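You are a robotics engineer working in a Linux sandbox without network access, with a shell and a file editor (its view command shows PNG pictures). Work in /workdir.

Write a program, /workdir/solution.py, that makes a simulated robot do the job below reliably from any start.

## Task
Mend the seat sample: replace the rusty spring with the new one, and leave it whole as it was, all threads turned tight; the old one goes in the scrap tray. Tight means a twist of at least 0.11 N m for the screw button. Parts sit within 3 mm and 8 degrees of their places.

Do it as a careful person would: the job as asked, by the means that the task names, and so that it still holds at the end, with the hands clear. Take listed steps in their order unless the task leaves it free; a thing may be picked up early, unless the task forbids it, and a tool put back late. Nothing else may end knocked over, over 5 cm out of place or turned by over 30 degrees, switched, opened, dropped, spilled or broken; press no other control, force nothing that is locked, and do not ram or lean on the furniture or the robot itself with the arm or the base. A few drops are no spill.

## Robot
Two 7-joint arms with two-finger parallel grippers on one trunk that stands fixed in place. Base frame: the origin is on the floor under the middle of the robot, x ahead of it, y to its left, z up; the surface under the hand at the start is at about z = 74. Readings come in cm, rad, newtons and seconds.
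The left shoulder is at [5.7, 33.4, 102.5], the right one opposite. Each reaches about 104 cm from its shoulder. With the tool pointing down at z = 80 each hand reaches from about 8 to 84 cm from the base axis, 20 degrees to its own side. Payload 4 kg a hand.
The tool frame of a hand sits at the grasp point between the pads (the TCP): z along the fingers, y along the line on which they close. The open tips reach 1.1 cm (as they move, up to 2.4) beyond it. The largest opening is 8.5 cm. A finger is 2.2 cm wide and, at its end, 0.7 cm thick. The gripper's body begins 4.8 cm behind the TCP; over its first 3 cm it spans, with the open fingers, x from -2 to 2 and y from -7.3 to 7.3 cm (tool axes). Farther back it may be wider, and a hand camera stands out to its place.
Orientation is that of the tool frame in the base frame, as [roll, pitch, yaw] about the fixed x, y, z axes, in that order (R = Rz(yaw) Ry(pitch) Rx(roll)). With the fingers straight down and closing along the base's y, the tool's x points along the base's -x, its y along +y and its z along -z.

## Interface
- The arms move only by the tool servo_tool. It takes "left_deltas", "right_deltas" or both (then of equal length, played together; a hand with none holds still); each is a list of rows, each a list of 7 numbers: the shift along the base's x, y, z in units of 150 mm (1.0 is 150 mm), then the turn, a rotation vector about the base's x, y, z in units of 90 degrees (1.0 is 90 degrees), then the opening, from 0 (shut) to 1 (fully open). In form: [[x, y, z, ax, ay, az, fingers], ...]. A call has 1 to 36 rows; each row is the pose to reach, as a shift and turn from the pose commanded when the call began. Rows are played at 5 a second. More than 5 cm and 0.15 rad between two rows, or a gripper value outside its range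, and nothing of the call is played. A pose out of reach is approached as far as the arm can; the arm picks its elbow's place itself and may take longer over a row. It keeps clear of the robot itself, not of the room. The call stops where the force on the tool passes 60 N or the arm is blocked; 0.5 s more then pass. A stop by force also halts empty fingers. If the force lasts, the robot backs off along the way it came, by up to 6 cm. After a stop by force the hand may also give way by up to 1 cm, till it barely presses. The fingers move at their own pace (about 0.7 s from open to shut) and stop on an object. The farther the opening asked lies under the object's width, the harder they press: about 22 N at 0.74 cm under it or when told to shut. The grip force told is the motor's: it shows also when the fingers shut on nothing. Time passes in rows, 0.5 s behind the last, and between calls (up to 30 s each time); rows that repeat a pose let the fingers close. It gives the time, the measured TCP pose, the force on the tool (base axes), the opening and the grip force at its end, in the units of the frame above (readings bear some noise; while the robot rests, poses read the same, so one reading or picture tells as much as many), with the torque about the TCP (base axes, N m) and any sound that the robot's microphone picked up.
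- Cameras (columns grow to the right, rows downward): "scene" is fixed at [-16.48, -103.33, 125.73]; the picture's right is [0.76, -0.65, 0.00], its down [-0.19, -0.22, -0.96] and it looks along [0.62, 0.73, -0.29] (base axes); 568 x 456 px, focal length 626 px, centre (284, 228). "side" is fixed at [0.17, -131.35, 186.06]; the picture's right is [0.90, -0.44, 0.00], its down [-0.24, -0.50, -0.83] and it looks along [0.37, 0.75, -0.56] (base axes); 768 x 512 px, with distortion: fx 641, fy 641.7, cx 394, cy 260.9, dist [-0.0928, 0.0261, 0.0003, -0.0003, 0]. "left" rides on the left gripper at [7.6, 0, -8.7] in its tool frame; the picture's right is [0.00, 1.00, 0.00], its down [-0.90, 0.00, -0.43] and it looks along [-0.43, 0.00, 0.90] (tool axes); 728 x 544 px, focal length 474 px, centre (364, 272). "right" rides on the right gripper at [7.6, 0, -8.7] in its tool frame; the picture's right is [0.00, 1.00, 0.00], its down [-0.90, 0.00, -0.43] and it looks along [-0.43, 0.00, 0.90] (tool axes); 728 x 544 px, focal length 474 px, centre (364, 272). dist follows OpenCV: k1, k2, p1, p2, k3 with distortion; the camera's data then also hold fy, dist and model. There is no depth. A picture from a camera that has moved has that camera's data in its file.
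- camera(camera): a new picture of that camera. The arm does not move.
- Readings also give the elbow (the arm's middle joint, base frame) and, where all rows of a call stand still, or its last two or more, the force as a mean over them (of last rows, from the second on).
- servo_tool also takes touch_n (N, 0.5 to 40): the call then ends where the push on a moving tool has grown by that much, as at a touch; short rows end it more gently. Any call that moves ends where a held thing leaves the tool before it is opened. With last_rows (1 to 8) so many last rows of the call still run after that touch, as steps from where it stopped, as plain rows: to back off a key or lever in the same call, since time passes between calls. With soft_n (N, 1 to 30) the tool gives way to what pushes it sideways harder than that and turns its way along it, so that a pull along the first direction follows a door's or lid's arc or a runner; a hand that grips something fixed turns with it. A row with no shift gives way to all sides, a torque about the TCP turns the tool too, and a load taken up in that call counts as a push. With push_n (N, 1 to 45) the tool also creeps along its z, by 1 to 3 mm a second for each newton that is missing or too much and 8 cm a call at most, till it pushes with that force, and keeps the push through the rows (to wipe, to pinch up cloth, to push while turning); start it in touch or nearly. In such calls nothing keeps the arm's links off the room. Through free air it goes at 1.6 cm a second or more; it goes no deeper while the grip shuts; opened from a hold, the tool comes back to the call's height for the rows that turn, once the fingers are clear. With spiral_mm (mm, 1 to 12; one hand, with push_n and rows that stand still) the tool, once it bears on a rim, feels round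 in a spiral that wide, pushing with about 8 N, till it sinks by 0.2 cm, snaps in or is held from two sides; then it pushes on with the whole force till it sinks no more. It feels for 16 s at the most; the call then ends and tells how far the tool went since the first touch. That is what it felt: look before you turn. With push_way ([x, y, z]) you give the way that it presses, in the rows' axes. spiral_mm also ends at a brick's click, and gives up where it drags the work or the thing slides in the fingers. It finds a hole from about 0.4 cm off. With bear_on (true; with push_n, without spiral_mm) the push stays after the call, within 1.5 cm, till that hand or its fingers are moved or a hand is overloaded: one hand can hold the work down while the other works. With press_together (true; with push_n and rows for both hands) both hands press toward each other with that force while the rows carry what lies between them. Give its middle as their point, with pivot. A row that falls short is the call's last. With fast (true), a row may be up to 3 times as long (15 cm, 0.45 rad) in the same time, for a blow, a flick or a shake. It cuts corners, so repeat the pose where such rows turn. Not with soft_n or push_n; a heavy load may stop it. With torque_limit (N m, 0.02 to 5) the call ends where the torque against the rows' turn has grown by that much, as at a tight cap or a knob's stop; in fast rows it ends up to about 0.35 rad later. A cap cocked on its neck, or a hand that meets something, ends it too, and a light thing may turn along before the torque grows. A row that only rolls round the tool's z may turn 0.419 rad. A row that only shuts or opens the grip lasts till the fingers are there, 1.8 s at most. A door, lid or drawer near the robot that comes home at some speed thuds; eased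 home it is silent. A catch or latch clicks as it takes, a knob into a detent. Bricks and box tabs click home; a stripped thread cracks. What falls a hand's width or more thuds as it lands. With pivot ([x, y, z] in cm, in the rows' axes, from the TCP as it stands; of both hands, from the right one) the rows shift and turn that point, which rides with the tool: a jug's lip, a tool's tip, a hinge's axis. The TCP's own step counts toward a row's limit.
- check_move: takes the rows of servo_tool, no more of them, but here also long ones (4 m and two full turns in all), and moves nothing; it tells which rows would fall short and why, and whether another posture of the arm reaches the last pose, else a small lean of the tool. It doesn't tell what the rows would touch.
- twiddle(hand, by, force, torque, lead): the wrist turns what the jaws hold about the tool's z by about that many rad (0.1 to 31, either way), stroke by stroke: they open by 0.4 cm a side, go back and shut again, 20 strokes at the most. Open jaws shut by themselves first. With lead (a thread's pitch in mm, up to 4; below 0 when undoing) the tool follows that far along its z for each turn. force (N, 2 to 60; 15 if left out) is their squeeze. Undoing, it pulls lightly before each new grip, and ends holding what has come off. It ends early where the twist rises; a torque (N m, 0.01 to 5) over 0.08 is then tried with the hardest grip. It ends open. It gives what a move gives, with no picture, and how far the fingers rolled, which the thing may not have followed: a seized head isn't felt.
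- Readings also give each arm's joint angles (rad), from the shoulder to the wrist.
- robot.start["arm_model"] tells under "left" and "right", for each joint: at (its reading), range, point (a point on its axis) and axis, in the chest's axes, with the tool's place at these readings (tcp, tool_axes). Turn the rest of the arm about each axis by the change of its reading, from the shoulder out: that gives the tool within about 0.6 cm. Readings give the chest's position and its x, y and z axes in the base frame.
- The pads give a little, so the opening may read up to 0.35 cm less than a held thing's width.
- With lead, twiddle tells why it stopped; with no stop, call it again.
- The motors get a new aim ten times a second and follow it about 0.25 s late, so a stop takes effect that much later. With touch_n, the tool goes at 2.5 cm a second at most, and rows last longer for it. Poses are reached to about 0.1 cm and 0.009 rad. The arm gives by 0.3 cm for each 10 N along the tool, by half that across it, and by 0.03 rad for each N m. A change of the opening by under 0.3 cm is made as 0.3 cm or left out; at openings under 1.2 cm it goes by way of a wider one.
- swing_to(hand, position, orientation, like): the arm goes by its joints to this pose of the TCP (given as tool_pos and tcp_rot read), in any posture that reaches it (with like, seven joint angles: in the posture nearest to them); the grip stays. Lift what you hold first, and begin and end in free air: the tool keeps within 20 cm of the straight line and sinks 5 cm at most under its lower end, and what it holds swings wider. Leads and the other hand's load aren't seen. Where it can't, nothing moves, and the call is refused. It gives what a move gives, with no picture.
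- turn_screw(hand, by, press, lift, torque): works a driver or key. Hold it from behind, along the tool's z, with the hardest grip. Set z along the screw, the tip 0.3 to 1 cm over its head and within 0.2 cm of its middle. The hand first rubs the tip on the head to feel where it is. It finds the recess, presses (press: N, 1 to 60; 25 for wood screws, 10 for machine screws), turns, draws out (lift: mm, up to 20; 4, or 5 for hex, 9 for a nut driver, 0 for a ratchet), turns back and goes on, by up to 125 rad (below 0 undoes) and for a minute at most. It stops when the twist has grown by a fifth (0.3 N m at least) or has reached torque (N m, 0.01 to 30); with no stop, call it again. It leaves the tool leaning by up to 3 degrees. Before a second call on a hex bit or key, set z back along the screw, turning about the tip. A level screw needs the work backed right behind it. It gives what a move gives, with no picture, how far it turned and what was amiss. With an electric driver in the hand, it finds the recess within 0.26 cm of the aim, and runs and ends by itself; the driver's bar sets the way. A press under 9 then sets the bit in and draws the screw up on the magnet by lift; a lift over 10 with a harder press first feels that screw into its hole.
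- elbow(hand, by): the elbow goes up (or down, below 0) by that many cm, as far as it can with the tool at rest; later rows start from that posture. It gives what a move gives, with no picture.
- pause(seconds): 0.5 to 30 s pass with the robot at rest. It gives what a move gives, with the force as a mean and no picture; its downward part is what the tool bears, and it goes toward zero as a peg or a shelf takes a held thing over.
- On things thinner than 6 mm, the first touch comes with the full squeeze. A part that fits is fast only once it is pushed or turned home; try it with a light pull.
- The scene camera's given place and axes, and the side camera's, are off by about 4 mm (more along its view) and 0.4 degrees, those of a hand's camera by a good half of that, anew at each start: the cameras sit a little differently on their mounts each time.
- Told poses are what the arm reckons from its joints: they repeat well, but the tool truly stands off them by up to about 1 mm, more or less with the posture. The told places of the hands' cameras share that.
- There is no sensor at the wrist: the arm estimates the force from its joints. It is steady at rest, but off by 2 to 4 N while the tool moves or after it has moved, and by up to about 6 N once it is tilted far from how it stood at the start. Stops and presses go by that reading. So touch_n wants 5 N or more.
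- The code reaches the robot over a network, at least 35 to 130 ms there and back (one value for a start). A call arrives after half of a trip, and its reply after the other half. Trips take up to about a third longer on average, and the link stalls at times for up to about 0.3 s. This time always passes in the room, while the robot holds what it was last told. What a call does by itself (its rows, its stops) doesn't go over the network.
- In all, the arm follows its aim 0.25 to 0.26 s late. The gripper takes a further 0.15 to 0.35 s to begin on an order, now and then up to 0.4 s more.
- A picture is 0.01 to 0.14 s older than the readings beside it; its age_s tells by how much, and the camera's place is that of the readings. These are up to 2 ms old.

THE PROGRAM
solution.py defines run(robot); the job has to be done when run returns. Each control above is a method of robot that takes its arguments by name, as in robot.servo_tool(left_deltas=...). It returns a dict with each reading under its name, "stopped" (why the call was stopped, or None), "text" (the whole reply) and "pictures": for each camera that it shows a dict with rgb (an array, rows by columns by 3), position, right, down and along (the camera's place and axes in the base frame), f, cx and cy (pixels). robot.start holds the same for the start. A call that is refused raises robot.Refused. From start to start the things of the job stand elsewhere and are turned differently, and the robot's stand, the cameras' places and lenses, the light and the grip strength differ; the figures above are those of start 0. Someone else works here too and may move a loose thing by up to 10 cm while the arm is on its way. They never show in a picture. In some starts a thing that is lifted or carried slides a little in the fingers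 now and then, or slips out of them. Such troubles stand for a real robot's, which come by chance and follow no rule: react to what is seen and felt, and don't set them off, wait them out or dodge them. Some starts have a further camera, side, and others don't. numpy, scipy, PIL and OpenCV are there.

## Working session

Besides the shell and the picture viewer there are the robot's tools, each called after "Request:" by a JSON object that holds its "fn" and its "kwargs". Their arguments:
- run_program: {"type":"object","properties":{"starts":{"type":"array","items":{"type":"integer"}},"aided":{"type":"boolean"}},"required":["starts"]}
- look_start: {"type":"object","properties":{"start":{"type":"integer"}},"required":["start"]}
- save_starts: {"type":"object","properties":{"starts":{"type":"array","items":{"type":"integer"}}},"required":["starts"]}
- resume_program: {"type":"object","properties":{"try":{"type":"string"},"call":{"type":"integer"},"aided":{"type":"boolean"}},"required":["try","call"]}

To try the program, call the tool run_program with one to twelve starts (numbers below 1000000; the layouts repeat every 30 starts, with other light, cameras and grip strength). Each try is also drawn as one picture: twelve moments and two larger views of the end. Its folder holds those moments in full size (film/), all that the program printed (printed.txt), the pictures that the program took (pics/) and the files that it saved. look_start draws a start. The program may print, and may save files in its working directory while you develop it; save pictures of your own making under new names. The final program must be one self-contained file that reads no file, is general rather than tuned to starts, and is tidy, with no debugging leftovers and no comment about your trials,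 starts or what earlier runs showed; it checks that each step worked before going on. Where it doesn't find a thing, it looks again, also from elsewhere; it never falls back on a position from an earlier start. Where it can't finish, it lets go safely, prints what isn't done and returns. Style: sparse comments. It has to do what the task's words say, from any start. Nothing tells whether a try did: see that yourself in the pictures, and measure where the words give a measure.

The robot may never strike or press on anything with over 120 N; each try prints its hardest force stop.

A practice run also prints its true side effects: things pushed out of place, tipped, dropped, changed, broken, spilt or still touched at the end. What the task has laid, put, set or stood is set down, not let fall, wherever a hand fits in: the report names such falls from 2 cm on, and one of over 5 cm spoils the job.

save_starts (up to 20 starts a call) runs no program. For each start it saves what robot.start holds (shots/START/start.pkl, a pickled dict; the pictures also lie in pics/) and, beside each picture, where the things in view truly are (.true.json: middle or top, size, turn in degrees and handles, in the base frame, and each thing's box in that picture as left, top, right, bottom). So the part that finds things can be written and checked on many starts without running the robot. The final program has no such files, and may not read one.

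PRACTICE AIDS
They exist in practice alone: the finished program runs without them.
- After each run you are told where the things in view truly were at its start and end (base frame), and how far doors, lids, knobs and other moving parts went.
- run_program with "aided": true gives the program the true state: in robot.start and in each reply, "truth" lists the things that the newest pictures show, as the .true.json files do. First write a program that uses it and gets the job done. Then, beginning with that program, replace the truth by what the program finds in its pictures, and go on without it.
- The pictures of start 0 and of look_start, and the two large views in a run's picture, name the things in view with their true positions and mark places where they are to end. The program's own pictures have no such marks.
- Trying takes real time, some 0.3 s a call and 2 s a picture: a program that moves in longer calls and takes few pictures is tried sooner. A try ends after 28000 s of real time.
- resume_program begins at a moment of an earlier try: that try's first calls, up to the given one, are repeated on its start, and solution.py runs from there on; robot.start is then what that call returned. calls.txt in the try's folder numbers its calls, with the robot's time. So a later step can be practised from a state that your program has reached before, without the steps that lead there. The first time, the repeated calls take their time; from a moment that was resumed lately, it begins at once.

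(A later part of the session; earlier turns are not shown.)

```bash
cd /workdir; cat src/f_job.py
```

```text
CRUISE, PEEK, STRIDE, DRAG, TRIES = 25.5, 10.0, 0.9, 8.0, 8
RESTS = {"left": (35, -1, 8), "right": (32, -14, 8)}
PAST_SHOULDER = ROD_SHOULDER - 0.45
THREADING = [ROD_TOP - 0.5, ROD_SHOULDER + 0.15, PAST_SHOULDER, PAST_SHOULDER - 0.5]
# Sizes and row counts of the wiggles to try in turn while a pad slides on the rods.
WIGGLES = [(0.05, 12), (0.08, 18), (0.12, 30), (0.2, 36)]
SHOULDER_WIGGLES = [(0.1, 36), (0.12, 36), (0.14, 36), (0.1, 36)]
# Places to look from: arm, shift from the sample along the base's x and y, height over the table, heading.
LOOKOUTS = [(0, -4, 14, 33, 1.57), (0, -15, -4, 36, 1.57), (0, -16, 20, 36, 2.6), (0, -3, 22, 31, -1.57),
            (1, -16, -24, 36, -2.6), (1, -6, -18, 32, -1.57)]


def wiggle(count, clock=itertools.count()):
    """Steps from 0 to 1, each with a small shift that over time covers the cube from -1 to 1."""
    for t in ramp(count):
        yield t, min(1.0, 8 * t, 8 * (1 - t)) * np.sin(next(clock) * np.array([0.43, 1.26, 0.77]))


def circling(pose, drop, radius, count):
    """Poses that sink while they circle, to find a way past an edge."""
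    return [pose + (*min(1.0, 6 * (1 - t)) * radius * np.array([np.cos(k), np.sin(k)]), -drop * t)
            for k, t in enumerate(ramp(count))]


def hole_heights(pose):
    return pose(box((ROD_AT, -ROD_AT), (0,), (0,)))[:, 2]


def stages(start, end):
    return list(np.linspace(start, end, 1 + int(np.ceil(abs(end - start) / STRIDE)))[1:])


class Job:
    def __init__(self, robot):
        readings = dict(robot.start)
        self.arms = self.left, self.right = Arm(robot, "left", readings), Arm(robot, "right", readings)
        self.troubles = (Setback, robot.Refused, ValueError, cv2.error)
        self.table = Table()
        self.pads = [Pad("felt pad", "grey", 12.2, 1.2), Pad("firm foam pad", "blue", 13.4, 1.8),
                     Pad("soft foam pad", "pink", 15.2, 1.6), Pad("cover pad", "yellow", 16.8, 1.8, 0.56)]
        self.buttons = [Button("right button", -1), Button("left button", 1)]
        self.rusty, self.spring = RustySpring("rusty spring", "rust"), Spring("new spring", "grey")
        self.tray = Tray()
        self.parts = self.pads + self.buttons + [self.rusty, self.spring, self.tray]
        self.fitted = self.pads + self.buttons + [self.rusty]
        self.sample, self.slot, self.stack = None, None, None

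    def steps(self):
        steps = [("look the job over", self.survey, ())]
        steps += [(f"take off the {part.name}", self.remove_button, (part,)) for part in self.buttons]
        steps += [(f"take off the {part.name}", self.remove_pad, (part,)) for part in self.pads[::-1]]
        steps += [("scrap the rusty spring", self.scrap_rusty, ()), ("fit the new spring", self.fit_spring, ())]
        steps += [(f"put back the {part.name}", self.fit_pad, (part,)) for part in self.pads]
        steps += [(f"screw on the {part.name}", self.fit_button, (part,)) for part in self.buttons[::-1]]
        return steps

    def work(self):
        steps = self.steps()
        while steps and self.persist(*steps[0]):
            steps.pop(0)
        self.withdraw()
        if steps:
            print("Not done:", "; ".join(title for title, _, _ in steps))

    def persist(self, title, step, arguments):
        for attempt in range(TRIES):
            try:
                self.gather()
                if attempt and self.stack:
                    self.inspect()
                step(*arguments)
                return True
            except self.troubles as trouble:
                print(f"Trying to {title}: {trouble}")
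        return False

    def withdraw(self):
        for arm in self.arms:
            for step in (self.free_hand, self.rest):
                try:
                    step(arm)
                except self.troubles as trouble:
                    print(f"Withdrawing: {trouble}")

    # Getting about

    def height(self, over_table):
        return self.table.top + over_table

    def travel(self, arm, goal):
        for other in self.arms:
            if other is not arm:
                self.rest(other)
        arm.travel(goal, self.height(CRUISE + 4 * bool(arm.load and arm.awkward)))

    def rest(self, arm):
        place = arm.shoulder + RESTS[arm.name]
        if np.linalg.norm(arm.pose.p - place) > 3:
            heading = np.clip(arm.heading, -2.6, 2.6)
            arm.travel(pointing_down(place, heading), self.height(CRUISE))

    # Looking

    def calibrate(self, arm):
        arm.fingers(FULLY_OPEN)
        arm.unwind()
        arm.mind_elbow(inward=0.3)
        for shift in (-3 * UP, (-5, 0, 6), (0, 4 * arm.side, 0)):
            correction = find_mount(arm.look())
            if correction:
                arm.mount = correction * arm.mount
                return arm.look()
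            arm.reach(arm.pose + shift)
        raise Setback(f"the {arm.name} camera does not show the fingers clearly")

    def look_from(self, arm, place, heading):
        self.travel(arm, pointing_down(arm.drawn_in(place), heading))
        if not arm.load:
            arm.fingers(FULLY_OPEN)
        view = arm.look()
        self.table.carve(view)
        return view

    def look_at(self, point, heading):
        """Looks at the point with the camera toward the heading, or from the near side if that is too far."""
        place = np.r_[point[:2] + 6 * np.array([np.cos(heading), np.sin(heading)]), self.height(33)]
        arm = self.left if self.left.slack(place) > -2 else self.nearest_arm(place)
        if arm.slack(place) < -6 and np.cos(heading - arm.bearing(place)) > 0.7:
            return self.look_at(point, heading + np.pi)
        return self.look_from(arm, place, heading)

    def lookouts(self):
        centre = self.sample.p if self.sample else np.array([60.0, 10.0])
        for k, x, y, z, heading in LOOKOUTS:
            yield self.look_from(self.arms[k], np.r_[centre[:2] + (x, y), self.height(z)], heading)

    def taken(self, views, part, pose):
        """Whether these views show a look-alike that is accounted for at this pose."""
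        others = []
        if part is self.spring:
            others = [self.sample((x, 0, SLAT_TOP)) + part.middle for x in SLOTS if x != self.slot]
        elif part in self.buttons:
            others = [button.pose(button.middle) for button in self.buttons if button.pose and button is not part]
        return any(all(sight_gap(view, pose(part.middle), other) < 2 for view in views) for other in others)

    def recognise(self, views, part, levels=(0.0,), sink=HELD):
        """Finds the part where it was thought to be or else anywhere at these levels over the table."""
        def starts():
            if part.pose:
                yield part.pose
            for level in levels:
                yield from likely_places(views, part, [self.height(level)])

        best = None
        for start in starts():
            heading = part.pose.heading if part.pose else np.pi / 2
            if isinstance(part, Round):
                start = upright(start.p, heading)
            elif np.cos(start.heading - heading) < 0:
                start = start * upright((0, 0, 0), np.pi)
            found = part.fit_resting(views, start, sink)
            if found.sure > (best.sure if best else part.least_match) and found.seen > 0.4 \
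                    and not self.taken(views, part, found.pose):
                best = found
                if best.sure > 0.8:
                    break
        if best:
            part.pose = best.pose
        return best is not None

    def search(self, part, levels=(0.0,), sink=HELD):
        if not any(self.recognise([view], part, levels, sink) for view in self.lookouts()):
            raise Setback(f"the {part.name} is nowhere to be seen")

    def top_pad(self):
        return ([None] + [pad for pad in self.pads if pad in self.fitted])[-1]

    def seat(self, part):
        if part in self.pads:
            return self.sample + part.level * UP
        if part in self.buttons:
            return self.sample * Pose((part.end * ROD_AT, 0, COVER_TOP))
        return None if self.slot is None else self.sample * Pose((self.slot, 0, SLAT_TOP))

    def place_sample(self, pose):
        self.sample = upright(np.r_[pose.p[:2], self.table.top], pose.heading)
        for part in self.fitted:
            part.pose = self.seat(part)

    def search_top(self, pad, sink):
        try:
            self.search(pad, (pad.level,), sink)
        except Setback:
            if not any(button in self.fitted for button in self.buttons):
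                pad.lose(pad.pose)
            raise

    def hangs(self, view, pad):
        """Whether the pad is stuck on the rods above its seat; if so, its pose is noted."""
        if any(button in self.fitted for button in self.buttons):
            return False
        best = Fit(None)
        for level in np.arange(pad.level, ROD_TOP + 1, 1.5):
            found = pad.fit_resting([view], self.sample + level * UP, sink=0.7, pitch=0.06)
            best = max(best, found, key=lambda f: f.sure)
            if best.sure > 0.8:
                break
        if best.sure > 0.6 and hole_heights(best.pose).max() > self.height(pad.level + 0.6):
            pad.pose = best.pose
            return True
        return False

    def inspect(self, sink=HELD):
        """Looks along the sample from above and finds it anew, by its rods if they are bare."""
        pad = self.top_pad()
        for _ in range(3):
            before = self.sample
            self.travel(self.left, before * pointing_down((6.5, 0, 31.5), 0.0))
            view = self.left.look()
            if pad:
                if not (self.hangs(view, pad) or self.recognise([view], pad, (pad.level,), sink)):
                    self.search_top(pad, sink)
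                outline = pad.pose
            else:
                blocks = fit([view], before, block_model, (1, 1, 0.05, HELD, HELD, 0.05, HELD), (30, 15, 8, 4, 3))
                if blocks.match < 0.4:
                    raise Setback("the edge blocks are not where they were")
                outline = blocks.pose
            self.place_sample(outline)
            if np.linalg.norm(self.sample.p - before.p) < 1.5:
                break
        if not any(button in self.fitted for button in self.buttons):
            self.sight_rods()
        if pad:
            pad.pose = outline
        return view

    def sight_rods(self):
        """Places the sample by a close look at each of its bare rods."""
        arm, feet = self.left, []
        arm.fingers(max(arm.opening, self.pads[0].wide))
        for end in (1, -1):
            tool = self.sample * pointing_down((end * (ROD_AT - 4.2), 0, ROD_TOP + 1.4), 0.0)
            arm.reach(Pose(arm.drawn_in(tool.p), tool.R))
            feet.append(find_rod(arm.look(), self.sample((end * ROD_AT, 0, 0)), self.pads[-1] in self.fitted))
        self.place_sample(upright(feet[0], np.arctan2(*(feet[0] - feet[1])[1::-1])) * Pose((-ROD_AT, 0, 0)))

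    def survey(self):
        views = [self.calibrate(arm) for arm in self.arms]
        cover = self.pads[-1]
        if not self.recognise(views, cover, (cover.level,), sink=0.5):
            self.search(cover, (cover.level,), sink=0.5)
        self.table.top = cover.pose.p[2] - cover.level
        self.place_sample(cover.pose)
        views.append(self.inspect(sink=0.5))
        self.table.top = cover.pose.p[2] - cover.level
        self.place_sample(cover.pose)
        for view in views:
            self.table.carve(view)
        for part in (self.spring, self.tray):
            if not any(self.recognise([view], part) for view in views):
                self.search(part)
        for points in (self.sample(BOARD), self.spring.pose(self.spring.solid), self.tray.pose(self.tray.solid)):
            self.table.forget(points)
        self.feel_table()
        self.stack = self.free_spot(self.left, cover, self.sample.p)

    def feel_table(self):
        """Touches a bare spot with the shut fingers, till two touches agree on the table's height."""
        arm, felt = self.left, np.inf
        spot = self.free_spot(arm, self.buttons[1], self.sample.p)
        arm.fingers(0.0)
        self.travel(arm, spot * pointing_down((0, 0, finger_reach(0) + 2.0), 0.0))
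        for _ in range(6):
            arm.go(spot * pointing_down((0, 0, finger_reach(0) - 1.5), 0.0), step=0.15, touch_n=6)
            before, felt = felt, arm.pose.p[2] - finger_reach(0)
            arm.reach(arm.pose + 0.8 * UP)
            if abs(felt - before) < 0.12:
                break
        arm.reach(arm.pose + 5 * UP)
        arm.fingers(FULLY_OPEN)
        if abs(felt - before) > 0.12 or abs(felt - self.table.top) > 1.2:
            raise Setback("the table was not felt where it was seen")
        for part in self.parts:
            part.pose = part.pose and part.pose + (felt - self.table.top) * UP
        self.table.top = felt
        self.place_sample(self.sample)

    # Planning

    def room(self, without, reserved=()):
        fixed = [BOARD, SLAT] + BLOCKS + [ROD + (x, 0, 0) for x in (ROD_AT, -ROD_AT)]
        fixed += [self.spring.solid + (x, 0, SLAT_TOP) for x in SLOTS if x != self.slot]
        solids = [(self.sample, solid) for solid in fixed] + [(self.tray.pose, wall) for wall in self.tray.walls]
        solids += [(part.pose, part.solid) for part in self.parts if part.pose and part not in (without, self.tray)]
        return self.table.room([(pose.heading, pose(solid)) for pose, solid in solids + list(reserved)])

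    def free_spot(self, arm, part, near, reserved=(), release=None, wish=None):
        """A place on the table, close to near, with room for the part, for the hand that takes it again,
        for this arm's hand at the release and, if it can be had, at the wished grip."""
        def space(user, tool):
            usable = user.reaches(tool + places) & (user.slack(places + 1.7 * PEEK * UP) > 0)
            return usable * np.minimum(room.around(places[:, None] + tool(hand_points(part.wide))).min(1), 2.5)

        room = self.room(part, reserved)
        places = CELLS[::2, ::2][room.to_clutter[::2, ::2] > 2]
        places = np.c_[places, np.full(len(places), self.table.top)]
        if part in self.pads:
            headings = self.sample.heading - np.radians(np.arange(-15, 106, 15))
            rim = box(np.linspace(-14.8, 14.8, 15), (-2.75, 2.75), (0,))
        else:
            headings, rim = np.radians(np.arange(-150, 181, 30)), lathe([(0, part.solid[:, 0].max())], 12)
        best, best_score = None, -np.inf
        for heading in headings:
            laid = upright((0, 0, 0), heading)
            gap = room.on_table(places[:, None] + laid(rim)).min(1)
            hand = space(self.arm_for(part), laid * pointing_down(part.grip, 0.0))
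            if release:
                hand = np.minimum(hand, space(arm, laid * release))
            wished = space(arm, laid * wish) if wish else hand
            score = (2 * np.sqrt(np.clip(gap, 0, 5)) + 0.75 * (hand + wished) - 20 * (wished < 0.7)
< truncated lines 324-495 >
...sample.heading)], self.lookouts())
        for view, radius in zip(views, itertools.count(20, 8)):
            guess = self.sighting([view], part, part.astray, radius)
            if guess:
                point = guess(part.middle)
                x, y, _ = self.sample.inverse()(point)
                pair = [self.look_at(point, self.sample.heading + angle)
                        for angle in (np.pi * (x < -5), np.copysign(np.pi / 2, y))]
                pose = self.sighting(pair, part, guess, 12)
                if pose:
                    self.take_stock(pair, part, part.likeliest(pair[0], pose))
                    return True
        return False

    def take_stock(self, views, part, pose):
        """Notes how a part lies that has been found, and where the pads are that it may have knocked."""
        fall = part.astray(part.middle)[2] - pose(part.middle)[2]
        part.pose, part.astray = pose + max(0.0, self.table.top - part.foot(pose)) * UP, None
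        for pad in self.pads:
            if pad.pose and pad is not part and pad not in self.fitted and not pad.awry:
                self.recognise(views, pad, (pad.pose.p[2] - self.table.top,))
        if self.seat(part) and part.sits_at(self.seat(part)):
            self.fitted.append(part)
            self.place_sample(self.sample)
        else:
            part.awry = True
            if part is self.rusty and self.recognise(views, self.tray) and self.tray.holds(part):
                part.awry = fall > 3 and self.best_grip(self.left, part, part.pose) is not None

    def put_right(self, part):
        for arm in sorted(self.arms, key=lambda arm: arm is not self.arm_for(part)):
            tool = self.best_grip(arm, part, part.pose)
            if tool:
                part.failed_grips.append((arm, tool))
                self.grasp(arm, part, tool)
                self.lift(arm)
                part.failed_grips.clear()
                return self.park(arm)
        part.failed_grips.clear()
        if part not in self.pads:
            raise Setback(f"the {part.name} lies where no hand can take it")
        self.draw_out(part)

    def draw_out(self, pad):
        """Drags a pad lengthwise with the fingertips, so that an end comes free of what it lies beside."""
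        arm, room, points, options = self.left, self.room(pad), hand_points(0.0), []
        for tool, way, cost in pad.presses(pad.pose):
            if arm.reaches(tool) and arm.reaches(tool + DRAG * way):
                ahead = room.around(tool.p + np.outer(np.arange(2, DRAG + 3), way) - finger_reach(0) * UP).min()
                ease = min(room.ease(tool(points) + shift * way) for shift in (0, DRAG))
                options.append((ease + min(ahead, 2.5) - cost, tool, way))
        score, tool, way = max(options, key=lambda option: option[0], default=(-np.inf, None, None))
        if score == -np.inf:
            raise Setback(f"the {pad.name} lies where no hand can take it")
        pad.lose(pad.pose + DRAG * way)
        arm.fingers(0.0)
        self.travel(arm, tool + 3 * UP)
        arm.go(tool + -1.5 * UP, step=0.2, touch_n=5)
        arm.play([(DRAG * t * way, np.zeros(3)) for t in ramp(20)], push_n=9, push_way=[0, 0, -1])
        arm.reach(arm.pose + 3 * UP)

    # Buttons

    def beside_rod(self, button):
        return self.sample * pointing_down((button.end * ROD_AT, 4.0, CRUISE), -np.pi / 2)

    def sight_rod(self, view, button):
        """Where the button's rod stands, as this camera sees it."""
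        cover = self.pads[-1]
        found = cover.fit_resting([view], cover.pose)
        if found.sure < 0.5:
            raise Setback("the sample is not where it was")
        return upright(np.r_[found.pose.p[:2], self.table.top], found.pose.heading)((button.end * ROD_AT, 0, 0))

    def on_thread(self, button, rod, heading):
        foot = rod + (COVER_TOP + PITCH * np.clip(THREAD_TURNS - button.turns, 0, THREAD_TURNS)) * UP
        button.pose = upright(foot, heading)
        return pointing_down(foot + button.grip, heading)

    def regrip(self, arm, button, rod, way):
        """Lets go of the button, rolls back for a full stroke the given way and takes it again."""
        arm.let_go(button.wide)
        arm.twist(arm.bearing(rod) - way * WRIST_RANGE - arm.heading)
        tool = self.on_thread(button, rod, arm.heading)
        arm.go(tool)
        arm.take(button, tool)

    def unscrew(self, arm, button):
        self.travel(arm, self.beside_rod(button))
        rod = self.sight_rod(arm.look(), button)
        tool = self.on_thread(button, rod, arm.bearing(rod) - WRIST_RANGE)
        arm.fingers(button.wide)
        self.travel(arm, tool + 2.5 * UP)
        arm.reach(tool, step=0.5, touch_n=GUARD)
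        for _ in range(12):
            self.regrip(arm, button, rod, 1)
            turns = np.clip(button.turns, 0, WRIST_RANGE / np.pi)
            arm.twist(2 * WRIST_RANGE, PITCH * turns)
            button.turns -= turns
            if not arm.tug():
                button.turns = 0.0
                return self.lift(arm)
        arm.let_go(button.wide)
        raise Setback(f"the {button.name} does not come off")

    def remove_button(self, button):
        if button in self.fitted:
            arm = self.arm_for(button)
            self.unscrew(arm, button)
            self.park(arm)

    def start_thread(self, arm, button):
        """Sets the button on its rod and turns it till the thread holds. Returns the rod."""
        for attempt in range(4):
            self.travel(arm, self.beside_rod(button))
            view = arm.check_hold()
            if arm.hold.tilt > 0.04 or abs(arm.hold.p[0]) > 0.2:
                raise Setback(f"the {button.name} has shifted in the fingers")
            rod = find_rod(view, self.sight_rod(view, button), covered=True)
            seat = upright(rod + (COVER_TOP + PITCH * THREAD_TURNS) * UP, arm.heading)
            arm.reach(arm.tool_for(seat + 1.2 * UP))
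            arm.reach(arm.tool_for(seat + 0.4 * UP))
            arm.follow([arm.tool_for(pose) for pose in circling(seat + 0.3 * UP, 0.45, 0.05 * (attempt + 1), 12)])
            if attempt:
                arm.twist(arm.bearing(rod) + WRIST_RANGE - arm.heading)
            angle = arm.bearing(rod) - WRIST_RANGE - arm.heading
            arm.twist(angle, PITCH * angle / (2 * np.pi))
            arm.shift(0.12 * UP)
            if arm.tug():
                button.turns = -angle / (2 * np.pi)
                return rod
        raise Setback(f"the {button.name} does not take the thread")

    def fit_button(self, button):
        arm = self.arm_for(button)
        if button in self.fitted:
            self.unscrew(arm, button)
        else:
            self.fetch(arm, button)
        rod = self.start_thread(arm, button)
        self.fitted.append(button)
        for _ in range(12):
            self.regrip(arm, button, rod, -1)
            before, sink = arm.heading, PITCH * np.clip(THREAD_TURNS - button.turns, 0, WRIST_RANGE / np.pi)
            ran_on = arm.twist(-2 * WRIST_RANGE, -sink, torque_limit=0.4)
            button.turns += (before - arm.heading) / (2 * np.pi)
            if button.turns > THREAD_TURNS + (0.8 if ran_on else -0.5):
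                break
        button.turns = THREAD_TURNS
        arm.let_go(button.wide)
        arm.twist(arm.bearing(rod) + arm.side * 1.5 - arm.heading)
        arm.go(self.on_thread(button, rod, arm.heading))
        tight = any(arm.call("twiddle", hand=arm.name, by=6.0, force=25, torque=0.45, lead=1.0)["stopped"]
                    for _ in range(3))
        arm.opening = arm.width
        arm.fingers(button.wide + 0.5)
        arm.rise(self.height(CRUISE))
        self.place_sample(self.sample)
        if not tight:
            raise Setback(f"the {button.name} does not come tight")

    # Pads

    def on_rods(self, ends, shift=(0, 0), sway=0.0):
        """The pose of a pad whose holes are on the rods at these heights over the table."""
        near, far = ends
        return self.sample * upright((*shift, (near + far) / 2), sway) * pitched((far - near) / (2 * ROD_AT))

    def held_ends(self):
        return hole_heights(self.left.pose * self.left.hold) - self.table.top

    def ease(self, level, size, count):
        """Brings the held pad level and onto the line of the rods at this height, wiggling it on the way."""
        arm, start = self.left, self.held_ends()
        arm.follow([arm.tool_for(self.on_rods(start + t * (level - start), (size * x, size * y), 0.04 * size * sway))
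                    for t, (x, y, sway) in wiggle(count)], touch_n=GUARD)
        arm.check_hold()
        return self.held_ends()

    def slide(self, levels, way):
        """Takes the held pad up or down the rods level by level. Where an end lags, it goes back to that end."""
        arm, pad = self.left, self.left.load
        for level in levels:
            narrows = way < 0 and level == PAST_SHOULDER
            for size, count in SHOULDER_WIGGLES if narrows else WIGGLES:
                lag = max(way * (level - self.ease(level, size, count)))
                if lag < (0.27 if narrows else 0.45):
                    break
                self.ease(max(level - way * lag + 0.1 * narrows, pad.level + 0.1), 0.05, 8)
                slip = way * (arm.hold(pad.middle)[2] - (pad.grip - pad.middle)[2])
                if slip > (0.5 if way > 0 else 1.1) or arm.hold.tilt > 0.25:
                    raise Setback(f"the {pad.name} sticks on the rods and slips in the fingers")
            else:
                raise Setback(f"the {pad.name} sticks on the rods")

    def draw_off(self):
        self.slide(stages(min(self.held_ends().min(), ROD_TOP + 0.6), ROD_TOP + 0.6), 1)
        self.lift(self.left)

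    def back_out(self, pad):
        """Frees the hand of a pad that is on the rods: down to its seat, up and off, or else where it hangs."""
        arm = self.left
        try:
            if self.held_ends().max() < ROD_SHOULDER - 0.3:
                self.settle(arm, self.seat(pad))
            else:
                self.draw_off()
        finally:
            if arm.load in self.fitted:
                self.settle(arm, arm.pose * arm.hold)

    def grasp_on_rods(self, pad):
        pad.pose = self.on_rods(hole_heights(pad.pose) - self.table.top)
        self.grasp(self.left, pad, pad.pose * pointing_down(pad.grip, 0.0), trim=False)

    def remove_pad(self, pad):
        if pad in self.fitted:
            self.inspect()
            self.grasp_on_rods(pad)
            self.draw_off()
            self.park(self.left)

    def bring_over_rods(self, pad):
        arm = self.left
        self.fetch(arm, pad)
        self.travel(arm, arm.tool_for(self.sample + (ROD_TOP + 2.0) * UP))
        arm.check_hold()
        if arm.awkward:
            raise Setback(f"the {pad.name} has shifted in the fingers")
        arm.reach(arm.tool_for(self.sample + (ROD_TOP + 0.6) * UP))
        arm.reach(arm.tool_for(self.sample + (ROD_TOP + 0.3) * UP))
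        self.fitted.append(pad)

    def seated(self, pad):
        return pad in self.fitted and hole_heights(pad.pose).max() < self.height(pad.level + 0.3)

    def fit_pad(self, pad):
        if self.seated(pad):
            return
        if pad in self.fitted:
            self.grasp_on_rods(pad)
        else:
            self.bring_over_rods(pad)
        level = self.held_ends().max()
        threading = [stage for stage in THREADING if stage < level + 0.2]
        level = min([level] + threading)
        lowest = pad.level + self.left.tool_over(self.sample).p[2] - self.left.tool_for(self.sample).p[2]
        self.slide(threading + (stages(level, lowest + 0.3) if level > lowest + 0.6 else []), -1)
        self.settle(self.left, self.seat(pad))
        self.inspect()
        if not self.seated(pad):
            raise Setback(f"the {pad.name} has not gone all the way down")

    # Springs

    def find_rusty(self):
        view = self.inspect()
        tops = [self.sample(box((x - 1, x, x + 1), (-1, 0, 1), (SLAT_TOP + self.rusty.height,))) for x in SLOTS]
        rust = sample(view.mask("rust"), view.project(np.array(tops))).mean(1)
        if rust.max() < 0.4:
            raise Setback("none of the springs looks rusty")
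        self.slot = SLOTS[np.argmax(rust)]
        self.place_sample(self.sample)

    def place_in_tray(self, arm):
        """Looks at the tray, as it may have been moved, and chooses how to set the rusty spring in it."""
        stand, room = self.rusty.best_stand(arm.hold), self.room(self.rusty)
        for _ in range(3):
            before = self.tray.pose
            tools = [arm.tool_over(upright(before.p + self.tray.floor * UP, heading) * stand)
                     for heading in np.radians(np.arange(0, 360, 10))]
            tool = max(tools, key=lambda tool: (arm.reaches(tool), np.min(room.around((tool + 3 * UP)(hand_points(
                self.rusty.wide))), initial=2.5) - 0.2 * abs(arm.roll_to(tool))))
            peek = tool * Pose((-4, 0, -PEEK - 5))
            self.travel(arm, Pose(arm.drawn_in(peek.p), peek.R))
            if not self.recognise([arm.look()], self.tray):
                self.search(self.tray)
            if np.linalg.norm(self.tray.pose.p - before.p) < 2:
                break
        return tool * arm.hold + (self.tray.pose.p - before.p)

    def scrap_rusty(self):
        if self.rusty in self.fitted:
            self.find_rusty()
            self.grasp(self.left, self.rusty, self.rusty.pose * pointing_down(self.rusty.grip, 0.0))
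            self.lift(self.left)
            self.park(self.left)

    def put_on_peg(self, spring):
        arm, seat = self.left, self.seat(spring)
        self.fetch(arm, spring)
        for radius in (0.05, 0.15, 0.25, 0.35):
            self.travel(arm, arm.tool_for(seat + (spring.height + 1) * UP))
            arm.check_hold()
            if arm.hold.tilt > 0.1 or abs(arm.hold.p[0]) > 0.6:
                raise Setback("the new spring has shifted in the fingers")
            arm.reach(arm.tool_for(seat + (PEG_TOP - SLAT_TOP + 0.5) * UP), step=0.5, touch_n=GUARD)
            arm.follow([arm.tool_for(pose) for pose in circling(seat + 1.1 * UP, 0.5, radius, 14)], touch_n=GUARD)
            arm.go(arm.tool_for(seat + -0.1 * UP), step=0.15, touch_n=6)
            if (arm.pose * arm.hold).p[2] < seat.p[2] + 0.4:
                self.fitted.append(spring)
                return self.settle(arm, seat)
        raise Setback("the new spring does not go onto its peg")

    def fit_spring(self):
        spring = self.spring
        if spring not in self.fitted:
            self.put_on_peg(spring)
        view, seat = self.inspect(), self.seat(spring)
        found = spring.fit_resting([view], seat)
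        if found.match < 0.5 or np.linalg.norm(found.pose.p - seat.p) > 0.3:
            spring.lose(seat)
            raise Setback("the new spring is not on its peg")


def run(robot):
    Job(robot).work()
```

```bash
cd /workdir; sed -n 322,497p src/f_job.py
```

```text
            wished = space(arm, laid * wish) if wish else hand
            score = (2 * np.sqrt(np.clip(gap, 0, 5)) + 0.75 * (hand + wished) - 20 * (wished < 0.7)
                     - 0.2 * abs(heading - arm.heading) - 0.04 * np.linalg.norm((places - near)[:, :2], axis=1))
            score[(gap < 0.7) | (hand < 0.7)] = -np.inf
            if len(score) and score.max() > best_score:
                best, best_score = laid + places[np.argmax(score)], score.max()
        if best is None:
            raise Setback(f"there is no room to put the {part.name} down")
        return best

    def parking(self, arm):
        """Where the load can wait: a pad on the one that goes back after it, anything else on the table."""
        part = arm.load
        stand = part.best_stand(arm.hold)
        release = arm.tool_over(stand)
        if part not in self.pads:
            next_grip, _ = min(part.grips(stand), key=lambda grip: grip[1])
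            reserved = [(self.stack, self.pads[-1].solid * (1, 1.4, 4))] if self.rusty in self.fitted else []
            return self.free_spot(arm, part, arm.pose.p, reserved, release, next_grip) * stand
        later = [pad for pad in self.pads if pad.level > part.level and pad.pose and not pad.awry]
        if later:
            for heading in (0, np.pi):
                goal = later[0].pose * upright(later[0].height * UP, heading) * stand
                tool = arm.tool_over(goal)
                if arm.reaches(tool) and self.room(part).ease(tool(hand_points(part.wide))) > -5:
                    return goal
        spot = self.free_spot(arm, part, self.sample.p, (), release)
        if not later:
            self.stack = spot
        return spot * stand

    def best_grip(self, arm, part, pose):
        """The tool pose to take the part with that leaves the hand the most room, if there is one.
        Only a part that lies awry is taken at a slant or off its middle."""
        room, best, best_score = self.room(part), None, -np.inf
        for tool, cost in part.grips(pose):
            points = np.r_[hand_points(part.wide), hand_points(part.across(pose, tool))]
            rise = shortfall(tool(points), part.foot(pose))
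            tool = tool + rise * UP
            if (part.awry or cost < 0.1) and rise < 0.6 and arm.reaches(tool) and not part.has_balked(arm, tool):
                score = room.ease(tool(points)) - cost - 3 * rise - 0.2 * abs(arm.roll_to(tool))
                if score > best_score:
                    best, best_score = tool, score
        return best

    def nearest_arm(self, place):
        return max(self.arms, key=lambda arm: arm.slack(place))

    def arm_for(self, part):
        return self.nearest_arm(self.seat(part).p) if part in self.buttons else self.left

    # Handling

    def locate(self, arm, part):
        """Looks at the part from close above, as it may have been moved. Returns the tool pose to take it with."""
        for _ in range(4):
            before, tool = part.pose, self.best_grip(arm, part, part.pose)
            if tool is None:
                break
            self.travel(arm, tool + upright((0, 0, 0), before.heading)(part.peek))
            if not self.recognise([arm.look()], part, {0.0, before.p[2] - self.table.top}):
                break
            if np.linalg.norm(part.pose.p - before.p) < 1.5:
                return part.pose * before.inverse() * tool
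        part.lose(part.pose)
        raise Setback(f"the {part.name} is not where it was")

    def grasp(self, arm, part, tool, trim=True):
        grip = part.pose.inverse() * tool
        arm.fingers(part.wide)
        self.travel(arm, tool * Pose(-(part.height + 1.0 + 2 * part.awry) * UP))
        arm.reach(tool, step=0.5, touch_n=GUARD)
        if not part.awry:
            found = part.fit_between(arm.look())
            if found.match < 0.4 or np.linalg.norm((found.pose * grip).p - arm.pose.p) > 0.7:
                raise Setback(f"the {part.name} is not between the fingers")
            if trim:
                part.pose = found.pose
                arm.go(part.pose * grip)
        arm.take(part, part.pose * grip)

    def fetch(self, arm, part):
        self.grasp(arm, part, self.locate(arm, part))
        self.lift(arm)

    def lift(self, arm):
        part = arm.load
        if part in self.fitted:
            self.fitted.remove(part)
        arm.reach(arm.aim + 2 * UP, step=0.5, touch_n=GUARD)

    def park(self, arm):
        if arm.load is self.rusty:
            self.set_down(arm, self.place_in_tray(arm), hover=3.5)
        else:
            self.set_down(arm, self.parking(arm))

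    def set_down(self, arm, goal, hover=2.0):
        """Sets the load down and sees that it is there. What was held awkwardly is looked for anew."""
        part, awkward = arm.load, arm.awkward
        self.travel(arm, arm.tool_over(goal) + hover * UP)
        if not awkward:
            arm.see_hold()
        self.settle(arm, goal)
        arm.rise(arm.pose.p[2] + PEEK)
        if awkward:
            return part.lose(goal)
        if part in self.pads:
            arm.reach(goal * pointing_down(part.grip + part.peek, 0.0))
        if not self.recognise([arm.look()], part, ()) or np.linalg.norm(part.pose.p - goal.p) > 1.5:
            part.lose(goal)
            raise Setback(f"the {part.name} is not where it was put")

    def settle(self, arm, pose):
        """Lowers the load until it rests at the pose, lets go and draws back."""
        part, tool = arm.load, arm.tool_over(pose)
        if arm.pose.p[2] > tool.p[2] + 0.6:
            arm.insist(tool + 0.4 * UP, step=0.5, touch_n=GUARD)
        arm.go(tool + -0.1 * UP, step=0.15, touch_n=6)
        arm.let_go(part.wide)
        part.pose, part.awry = pose, False
        arm.reach(arm.aim + (part.height + 1.0) * UP)

    # Recovering

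    def free_hand(self, arm):
        if arm.load in self.fitted:
            if arm.load in self.pads:
                self.back_out(arm.load)
            else:
                self.settle(arm, arm.pose * arm.hold)
        if arm.load:
            try:
                self.park(arm)
            finally:
                self.give_up_load(arm)

    def give_up_load(self, arm):
        """Sets down what is still in the hand on any free spot, with the hand upright."""
        part = arm.load
        if part:
            stand = part.as_held(arm.hold)
            goal = self.free_spot(arm, part, arm.pose.p, (), arm.tool_over(stand)) * stand
            self.set_down(arm, goal)
            part.lose(goal)

    def gather(self):
        """Finds whatever has got away and puts it where it can be taken again."""
        for arm in self.arms:
            self.free_hand(arm)
        for part in self.parts:
            if part.awry:
                part.lose(part.pose)
        for _ in range(TRIES):
            missing = [part for part in self.parts if part.astray and not self.hunt(part)]
            awry = [part for part in self.parts if part.awry]
            if not awry:
                break
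            self.put_right(awry[-1])
        for part in missing + awry:
            raise Setback(f"the {part.name} has got away")

    def sighting(self, views, part, near, radius):
        """The part's likeliest pose around this one. One view gives a guess; two must leave little doubt."""
        sure, seen = (0.4, 0.4) if len(views) == 1 else (part.least_fallen, 0.4 if part in self.pads else 0.85)
        for found in fallen_fits(views, part, self.table.top, near, radius):
            if found.sure > sure and found.seen > seen and not self.taken(views, part, found.pose):
                return found.pose

    def hunt(self, part):
        """Looks for the part where it got away and then all round, and from two open sides where it seems to lie."""
        if part in self.fitted:
            self.fitted.remove(part)
        views = itertools.chain([self.look_at(part.astray.p, self.sample.heading)], self.lookouts())
        for view, radius in zip(views, itertools.count(20, 8)):
            guess = self.sighting([view], part, part.astray, radius)
```

```bash
cd /workdir; cat src/e_arm.py src/d_map.py
```

```text
class Setback(Exception):
    """A step went wrong; it may work when it is tried again."""


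ARM_FOLDED, ARM_SPAN, WRIST_RANGE = 30.0, 72.7, 2.8
FULLY_OPEN, GUARD = 8.5, 12.0


class Arm:
    def __init__(self, robot, name, readings):
        self.robot, self.name, self.readings = robot, name, readings
        self.side = 1 if name == "left" else -1
        chest = Pose(readings["chest position"], np.transpose(readings["chest axes"]))
        self.shoulder = chest(readings["arm_model"][name]["point"][1])
        self.opening = min(self.width, FULLY_OPEN)
        self.mount, self.wood = None, None
        self.load, self.hold = None, None
        self.aim = self.pose

    def read(self, key):
        return self.readings[f"{self.name}_{key}"]

    @property
    def width(self):
        return self.read("gripper_width")

    @property
    def pose(self):
        return Pose(self.read("tool_pos"), Rotation.from_euler("xyz", self.read("tcp_rot")).as_matrix())

    @property
    def heading(self):
        """The tool's heading, counted so that it does not wrap within the wrist's range."""
        rough = self.bearing(self.pose.p) - self.side * self.read("joint angles")[6]
        return rough + wrap(self.pose.heading - rough)

    def bearing(self, p):
        return np.arctan2(p[..., 1] - self.shoulder[1], p[..., 0] - self.shoulder[0])

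    def slack(self, p):
        """How much reach is left with the tool pointing down at p."""
        return ARM_SPAN - np.linalg.norm(p + HAND_LENGTH * UP - self.shoulder, axis=-1)

    def reaches(self, tool):
        wrist = tool((0, 0, -HAND_LENGTH))
        span = np.linalg.norm(wrist - self.shoulder, axis=-1)
        return ((ARM_FOLDED < span) & (span < ARM_SPAN) & (self.slack(tool.p) > 0)
                & (np.abs(wrap(tool.heading - self.bearing(wrist))) < WRIST_RANGE))

    def roll_to(self, tool):
        bearing = self.bearing(tool.p)
        return bearing + wrap(tool.heading - bearing) - self.heading

    def drawn_in(self, p):
        """The nearest point at the same height that the tool can reach with ease."""
        out = (p - self.shoulder) * (1, 1, 0)
        most = np.sqrt(ARM_SPAN ** 2 - (p[2] + HAND_LENGTH - self.shoulder[2]) ** 2)
        return p + out * (np.clip(np.linalg.norm(out), ARM_FOLDED + 4, most) / np.linalg.norm(out) - 1)

    def lowered(self, p):
        """The highest point at or under p that the tool can reach."""
        out = min(np.linalg.norm((p - self.shoulder)[:2]), ARM_SPAN)
        most = self.shoulder[2] - HAND_LENGTH + np.sqrt(ARM_SPAN ** 2 - out ** 2)
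        return np.r_[p[:2], min(p[2], most)]

    def call(self, control, **arguments):
        reply = getattr(self.robot, control)(**arguments)
        self.readings.update(reply)
        if control in ("twiddle", "swing_to"):
            self.aim = self.pose
        return reply

    def track_aim(self, shift, vector, stopped):
        """Keeps the commanded pose, which is steadier than the measured one but must not drift from it."""
        aim, now = Pose(self.aim.p + shift, turn(vector) @ self.aim.R), self.pose
        offset, lean = now.p - aim.p, turn_vector(now.R @ aim.R.T)
        share = 1.0 if stopped or np.linalg.norm(offset) > 0.25 or np.linalg.norm(lean) > 0.02 else 0.3
        self.aim = Pose(aim.p + share * offset, turn(share * lean) @ aim.R)

    def play(self, steps, **options):
        """Plays (shift, turn vector) pairs from the pose now commanded. True if it ran to the end."""
        rows = [[*map(float, np.r_[np.divide(shift, 15), np.divide(vector, np.pi / 2)]), self.opening / FULLY_OPEN]
                for shift, vector in steps]
        reply = self.call("servo_tool", **{f"{self.name}_deltas": rows}, **options)
        self.track_aim(*steps[-1], reply["stopped"])
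        if self.load and self.read("gripper_force") < 0.3 and self.width < self.opening + 0.12:
            self.lose_load()
        return not reply["stopped"]

    def lose_load(self):
        part, self.load = self.load, None
        part.lose(self.pose * self.hold)
        raise Setback(f"the {part.name} is not in the hand")

    def follow(self, poses, **options):
        return self.play([(pose.p - self.aim.p, turn_vector(pose.R @ self.aim.R.T)) for pose in poses], **options)

    def shift(self, shift, **options):
        return self.play([(shift, np.zeros(3))], **options)

    def swivel(self):
        """The elbow's angle and distance outward from the upright plane through shoulder and wrist."""
        to_wrist = self.pose((0, 0, -HAND_LENGTH)) - self.shoulder
        across = np.cross(UP, to_wrist) / np.linalg.norm(to_wrist[:2])
        top = np.cross(to_wrist, across) / np.linalg.norm(to_wrist)
        elbow = self.read("elbow") - self.shoulder
        return self.side * np.arctan2(elbow @ across, elbow @ top), self.side * elbow @ across

    def free_roll(self, way):
        """The elbow swings along with a roll; this much roll keeps it from swinging out into the room."""
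        return 2 * np.pi if self.side * way > 0 else max(1.1, 1.1 - 5 * self.swivel()[0])

    def mind_elbow(self, inward=np.pi):
        angle, distance = self.swivel()
        if distance > 3 or angle < -inward:
            self.call("elbow", hand=self.name, by=30)

    def twist(self, angle, rise=0.0, **options):
        """Rolls about the upright and rises meanwhile. True if it ran to the end."""
        left = 1.0
        while left * abs(angle) > 0.01:
            share = min(left, self.free_roll(angle) / abs(angle))
            count = int(share * abs(angle) / 0.41) + 1
            if not self.play([(rise * t * UP, angle * t * UP) for t in share * ramp(count)], **options):
                return False
            left -= share
            self.mind_elbow()
        return True

    def go(self, goal, step=3.5, heading=None, **options):
        """Moves in a straight line, turning to the given heading if any. True if it got there.
        Long rolls and leans are made in stages, so that the elbow can be taken in between them."""
        for _ in range(10):
            start, first = self.aim, self.heading + wrap(self.aim.heading - self.heading)
            sweep = wrap(goal.heading - first) if heading is None else heading - first
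            lean = turn_vector(start.R.T @ turn(-sweep * UP) @ goal.R)
            roll, slant = abs(sweep) + 1e-3, np.linalg.norm(lean) + 1e-3
            count = 1 + int(max(np.linalg.norm(goal.p - start.p) / step, (roll + slant) / 0.125))
            rows = int(min(36, count * min(2.8 / roll, self.free_roll(sweep) / roll, 0.35 / slant)))
            if not self.follow([Pose(start.p + t * (goal.p - start.p), turn(t * sweep * UP) @ start.R @ turn(t * lean))
                                for t in ramp(count)[:rows]], **options):
                break
            if heading is not None or rows < count:
                self.mind_elbow(inward=0.6)
            if rows >= count:
                return True
        return False

    def insist(self, goal, **options):
        """Like go, but goes on after a stop while that brings it nearer, as the sense of touch can err."""
        for attempt in range(5):
            gap = np.linalg.norm(goal.p - self.pose.p)
            if self.go(goal, **options):
                return True
            if attempt and np.linalg.norm(goal.p - self.pose.p) > gap - 0.4:
                break
        return False

    def reach(self, goal, **options):
        """For moves that must not meet anything."""
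        if not self.insist(goal, **options):
            raise Setback(f"the {self.name} hand met something on its way")

    def unwind(self):
        """Swings into the plain posture if the upper arm is twisted or leans back."""
        joints = self.read("joint angles")
        if joints[1] < 0.1 or abs(joints[2]) > 1:
            place = self.shoulder + (35, -10 * self.side, 11)
            bearing = float(self.bearing(place))
            self.call("swing_to", hand=self.name, position=place.tolist(),
                      orientation=[np.pi, 0.0, bearing - self.side * WRIST_RANGE],
                      like=[-self.side * bearing, 0.2, 0.0, 1.4, 0.0, 1.55, WRIST_RANGE])

    def rise(self, height):
        here = self.pose
        if here.p[2] < height - 0.5:
            above = np.r_[here.p[:2], height]
            for p in (self.lowered(above), self.drawn_in(above)):
                if p[2] > self.pose.p[2] + 0.3:
                    self.reach(Pose(p, erect(here).R))

    def travel(self, goal, height):
        """Goes up to the height, across, and down to the goal; it takes a lean only on the way down."""
        heading = self.bearing(goal.p) + np.clip(wrap(goal.heading - self.bearing(goal.p)), -2.9, 2.9)
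        if np.linalg.norm((goal.p - self.pose.p)[:2]) < 0.6 and abs(heading - self.heading) < 0.03:
            return self.reach(goal)
        goal = Pose(goal.p, turn((heading - goal.heading) * UP) @ goal.R)
        above = np.r_[goal.p[:2], max(height, goal.p[2])]
        self.rise(height)
        self.reach(erect(Pose(self.drawn_in(above), goal.R)), heading=heading)
        for stop in (erect(Pose(self.lowered(above), goal.R)), goal):
            if self.pose.p[2] > stop.p[2] + 0.3 and self.slack(stop.p) > -0.1:
                self.reach(stop)

    def fingers(self, opening):
        if abs(opening - self.opening) > 0.05:
            self.opening = opening
            self.shift(np.zeros(3))

    def let_go(self, opening):
        self.load = None
        self.fingers(opening)

    def take(self, part, tool):
        """Shuts the fingers on the part, which this tool pose grips; harder off its middle."""
        grip, width = part.pose.inverse() * tool, part.across(part.pose, tool)
        tight = max(0.0, width - part.squeeze - 0.06 * abs(grip.p[0]))
        self.fingers(tight)
        for _ in range(6):
            if not isinstance(part, Pad) or self.grips_calmly():
                break
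            self.fingers(width + 0.5)
            self.fingers(tight)
        self.load, self.hold = part, part.hold(grip)

    @property
    def awkward(self):
        """Whether the load is held at a slant or off its middle."""
        return self.hold.R[2, 2] > -0.97 or abs(self.hold.p[0]) > 2

    def grips_calmly(self):
        """Foam can flutter between the fingers, and then they do not carry it."""
        calm, widths, forces = zip(*[(self.shift(np.zeros(3)), self.width, self.read("gripper_force"))
                                     for _ in range(4)][1:])
        return all(calm) and np.ptp(widths) < 0.1 and min(forces) > max(1.2, 0.5 * max(forces))

    def look(self, past_load=True):
        reply = self.call("camera", camera=self.name)
        picture = reply["pictures"][self.name]
        if self.mount is None:
            axes = np.transpose([picture[key] for key in ("right", "down", "along")])
            self.mount = self.pose.inverse() * Pose(picture["position"], axes)
            self.wood = table_colour(picture["rgb"])
        view = View(picture, self.pose, self.width, self.mount, self.wood)
        if self.load and past_load:
            view.hide((self.pose * self.hold)(self.load.solid))
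        return view

    def see_hold(self):
        """Sees how the load sits in the fingers now. Returns the view, or None if that stays unclear."""
        view, part = self.look(past_load=False), self.load
        best = part.fit_held(view, view.tool * self.hold, self.width)
        for slip in part.slips():
            if best.match > 0.72:
                break
            slipped = part.fit_held(view, view.tool * self.hold * slip, self.width)
            if slipped.match > max(0.72, best.match + 0.15):
                best = slipped
        if best.match > 0.45:
            self.hold = view.tool.inverse() * best.pose
            return view

    def check_hold(self):
        view = self.see_hold()
        if not view:
            raise Setback(f"the {self.load.name} does not sit right in the hand")
        return view

    def tool_for(self, pose):
        """The tool pose that puts the load at this pose."""
        return pose * self.hold.inverse()

    def tool_over(self, pose):
        """Like tool_for, but higher by as much as the fingers would stand out below the load."""
        tool = self.tool_for(pose)
        return tool + shortfall(tool(hand_points(self.width)), self.load.foot(pose)) * UP

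    def tug(self):
        """Pulls lightly upward and back. True if what the fingers grip held fast."""
        before = self.pose.p[2]
        self.shift(0.3 * UP)
        fast = self.pose.p[2] - before < 0.17
        self.shift(-0.3 * UP)
        return fast


CELL, CORNER, HIGHEST = 0.5, np.array([15.0, -70.0]), 30
CELLS = CORNER + CELL * np.stack(np.mgrid[:180, :300], -1)


def from_above(view, image, z):
    return sample(image, view.project(np.dstack([CELLS, np.full(CELLS.shape[:2], z)])))


def disc(radius):
    return cv2.getStructuringElement(cv2.MORPH_ELLIPSE, (2 * int(radius / CELL) + 1,) * 2)


def footprint(points, corner=CORNER, shape=CELLS.shape[:2]):
    cells = np.round(16 * (points[:, :2] - corner)[:, ::-1] / CELL).astype(np.int32)
    return cv2.fillConvexPoly(np.zeros(shape, np.uint8), cv2.convexHull(cells), 1, shift=4)


def distances(blocked):
    return (cv2.distanceTransform((~blocked).astype(np.uint8), cv2.DIST_L2, 5) - 0.5) * CELL


def cell_index(points):
    cells = np.round((points[..., :2] - CORNER) / CELL).astype(int)
    return tuple(np.clip(cells[..., k], 0, CELLS.shape[k] - 1) for k in (0, 1))


def likely_places(views, part, levels, count=4, least=0.5, apart=4.0, region=True):
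    """Where the part's colour, seen from above, has the part's shape and something else around it."""
    half = int(np.abs(part.solid[:, :2]).max() / CELL) + 12
    kernels = []
    for heading in part.headings():
        inner = footprint(upright((0, 0, 0), heading)(part.solid), -half * CELL, (2 * half + 1,) * 2)
        ring = cv2.dilate(inner, disc(2.5)) - cv2.dilate(inner, disc(1.0))
        kernels.append((heading, inner / inner.sum() - 0.6 * ring / ring.sum()))
    scores, stands = np.zeros(CELLS.shape[:2]), np.zeros(CELLS.shape)
    for level in levels:
        z = level + part.height / 2
        seen = sum(from_above(view, view.open, z) for view in views)
        votes = sum(from_above(view, view.open * (2 * view.mask(part.colour) - 1), z) for view in views)
        for heading, kernel in kernels:
            score = cv2.filter2D(votes / np.maximum(seen, 1), -1, kernel, borderType=cv2.BORDER_CONSTANT)
            stands[score > scores] = level, heading
            scores = np.maximum(scores, score)
    places, scores = [], scores * region
    while len(places) < count and scores.max() > least:
        cell = np.unravel_index(np.argmax(scores), scores.shape)
        places.append(upright((*CELLS[cell], stands[cell][0]), stands[cell][1]))
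        scores[np.linalg.norm(CELLS - CELLS[cell], axis=2) < apart] = 0
    return places


def fallen_fits(views, part, top, near, radius):
    """Fits of the part around a pose, at any height over the table and in any attitude, the likeliest first."""
    def fitted(starts):
        fits = [fit(views, start, part.model, part.tumble, part.reaches, part.middle) for start in starts]
        return [found for found in fits if found.seen > 0.4 and part.foot(found.pose) > top - part.depth_doubt]

    def doubt(found):
        away = np.linalg.norm((found.pose(part.middle) - near(part.middle))[:2])
        return part.slant_doubt * np.sin(2 * found.pose.tilt) + 0.008 * away - found.sure

    region = np.linalg.norm(CELLS - near(part.middle)[:2], axis=2) < radius
    places = likely_places(views, part, top + np.arange(0, 21.1, 1.5), part.guesses, 0.2, 2.0, region)
    fits = sorted(fitted([near] + places), key=lambda found: -found.sure)
    seeds = places[:part.guesses // 8] + [found.pose for found in fits[:2 + part.guesses // 8]]
    fits += fitted(upright(seed(part.middle) - part.middle, seed.heading) * leaning(part.middle, attitude)
                   for seed in seeds for attitude in part.attitudes)
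    return sorted(fits, key=doubt)


def sight_gap(view, point, other):
    """How far the other point lies from the line of sight to this one."""
    ray = point - view.camera.p
    return np.linalg.norm(np.cross(ray, other - point)) / np.linalg.norm(ray)


class Table:
    """What stands on the table, as a bound on the height over each cell: wherever
    a camera has seen bare wood, its line of sight was free."""

    def __init__(self):
        self.top = 74.0
        self.heights = np.full(CELLS.shape[:2], float(HIGHEST + 1))

    def carve(self, view):
        wood = cv2.morphologyEx(view.mask("wood"), cv2.MORPH_CLOSE, np.ones((5, 5))) * view.open
        for height in range(HIGHEST + 1):
            free = from_above(view, wood, self.top + height) > 0.5
            self.heights[free] = np.minimum(self.heights[free], height)

    def forget(self, points):
        """Takes a thing off the map because it is kept track of by itself."""
        self.heights[cv2.dilate(footprint(points), disc(2.0)) > 0] = 0

    def room(self, solids):
        """solids are the known things, each as a heading and its points."""
        bare = cv2.morphologyEx((self.heights == 0).astype(np.uint8), cv2.MORPH_OPEN, disc(1.5))
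        _, labels, stats, _ = cv2.connectedComponentsWithStats(bare)
        bare = labels == 1 + np.argmax(np.r_[stats[1:, cv2.CC_STAT_AREA], 0])
        along_edge = bare.sum(0) > 20
        bare[:int(np.median(np.argmax(bare, axis=0)[along_edge] if along_edge.any() else 0))] = False
        before_edge = (np.cumsum(bare, axis=0) == 0) & along_edge
        heights = np.where(before_edge, 0, self.heights)
        for _, points in solids:
            heights = np.maximum(heights, footprint(points) * (points[:, 2].max() - self.top))
        return Room(self.top, bare & (heights == 0), heights, solids)


class Room:
    def __init__(self, top, bare, heights, solids):
        self.top, self.solids = top, solids
        self.to_clutter = distances(~bare)
        self.to_taller = np.array([distances(heights > max(level - 0.3, 0.3)) for level in range(HIGHEST + 1)])

    def on_table(self, points):
        """How far each point lies inside the bare part of the table."""
        return self.to_clutter[cell_index(points)]

    def around(self, points):
        """How far each point lies from anything that may reach up to it."""
        levels = np.clip(points[..., 2] - self.top, 0, HIGHEST).astype(int)
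        return self.to_taller[(levels, *cell_index(points))]

    def clearance(self, points):
        """How far all points keep beside or over the known things."""
        gaps = []
        for heading, solid in self.solids:
            solid, local = solid @ turn(heading * UP), points @ turn(heading * UP)
            gaps.append(np.c_[local - solid.max(0), (solid.min(0) - local)[:, :2]].max(1).min())
        return min(gaps)

    def ease(self, points):
        """A score for how freely a hand with these points fits in."""
        clearance, around = self.clearance(points), self.around(points)
        cramped = np.sum((around < 0.5) & (points[:, 2] > self.top + 20))
        return min(around.min(), 2.5) + 2 * min(clearance, 0.7) - 3 * cramped if clearance > 0.05 else -np.inf
```

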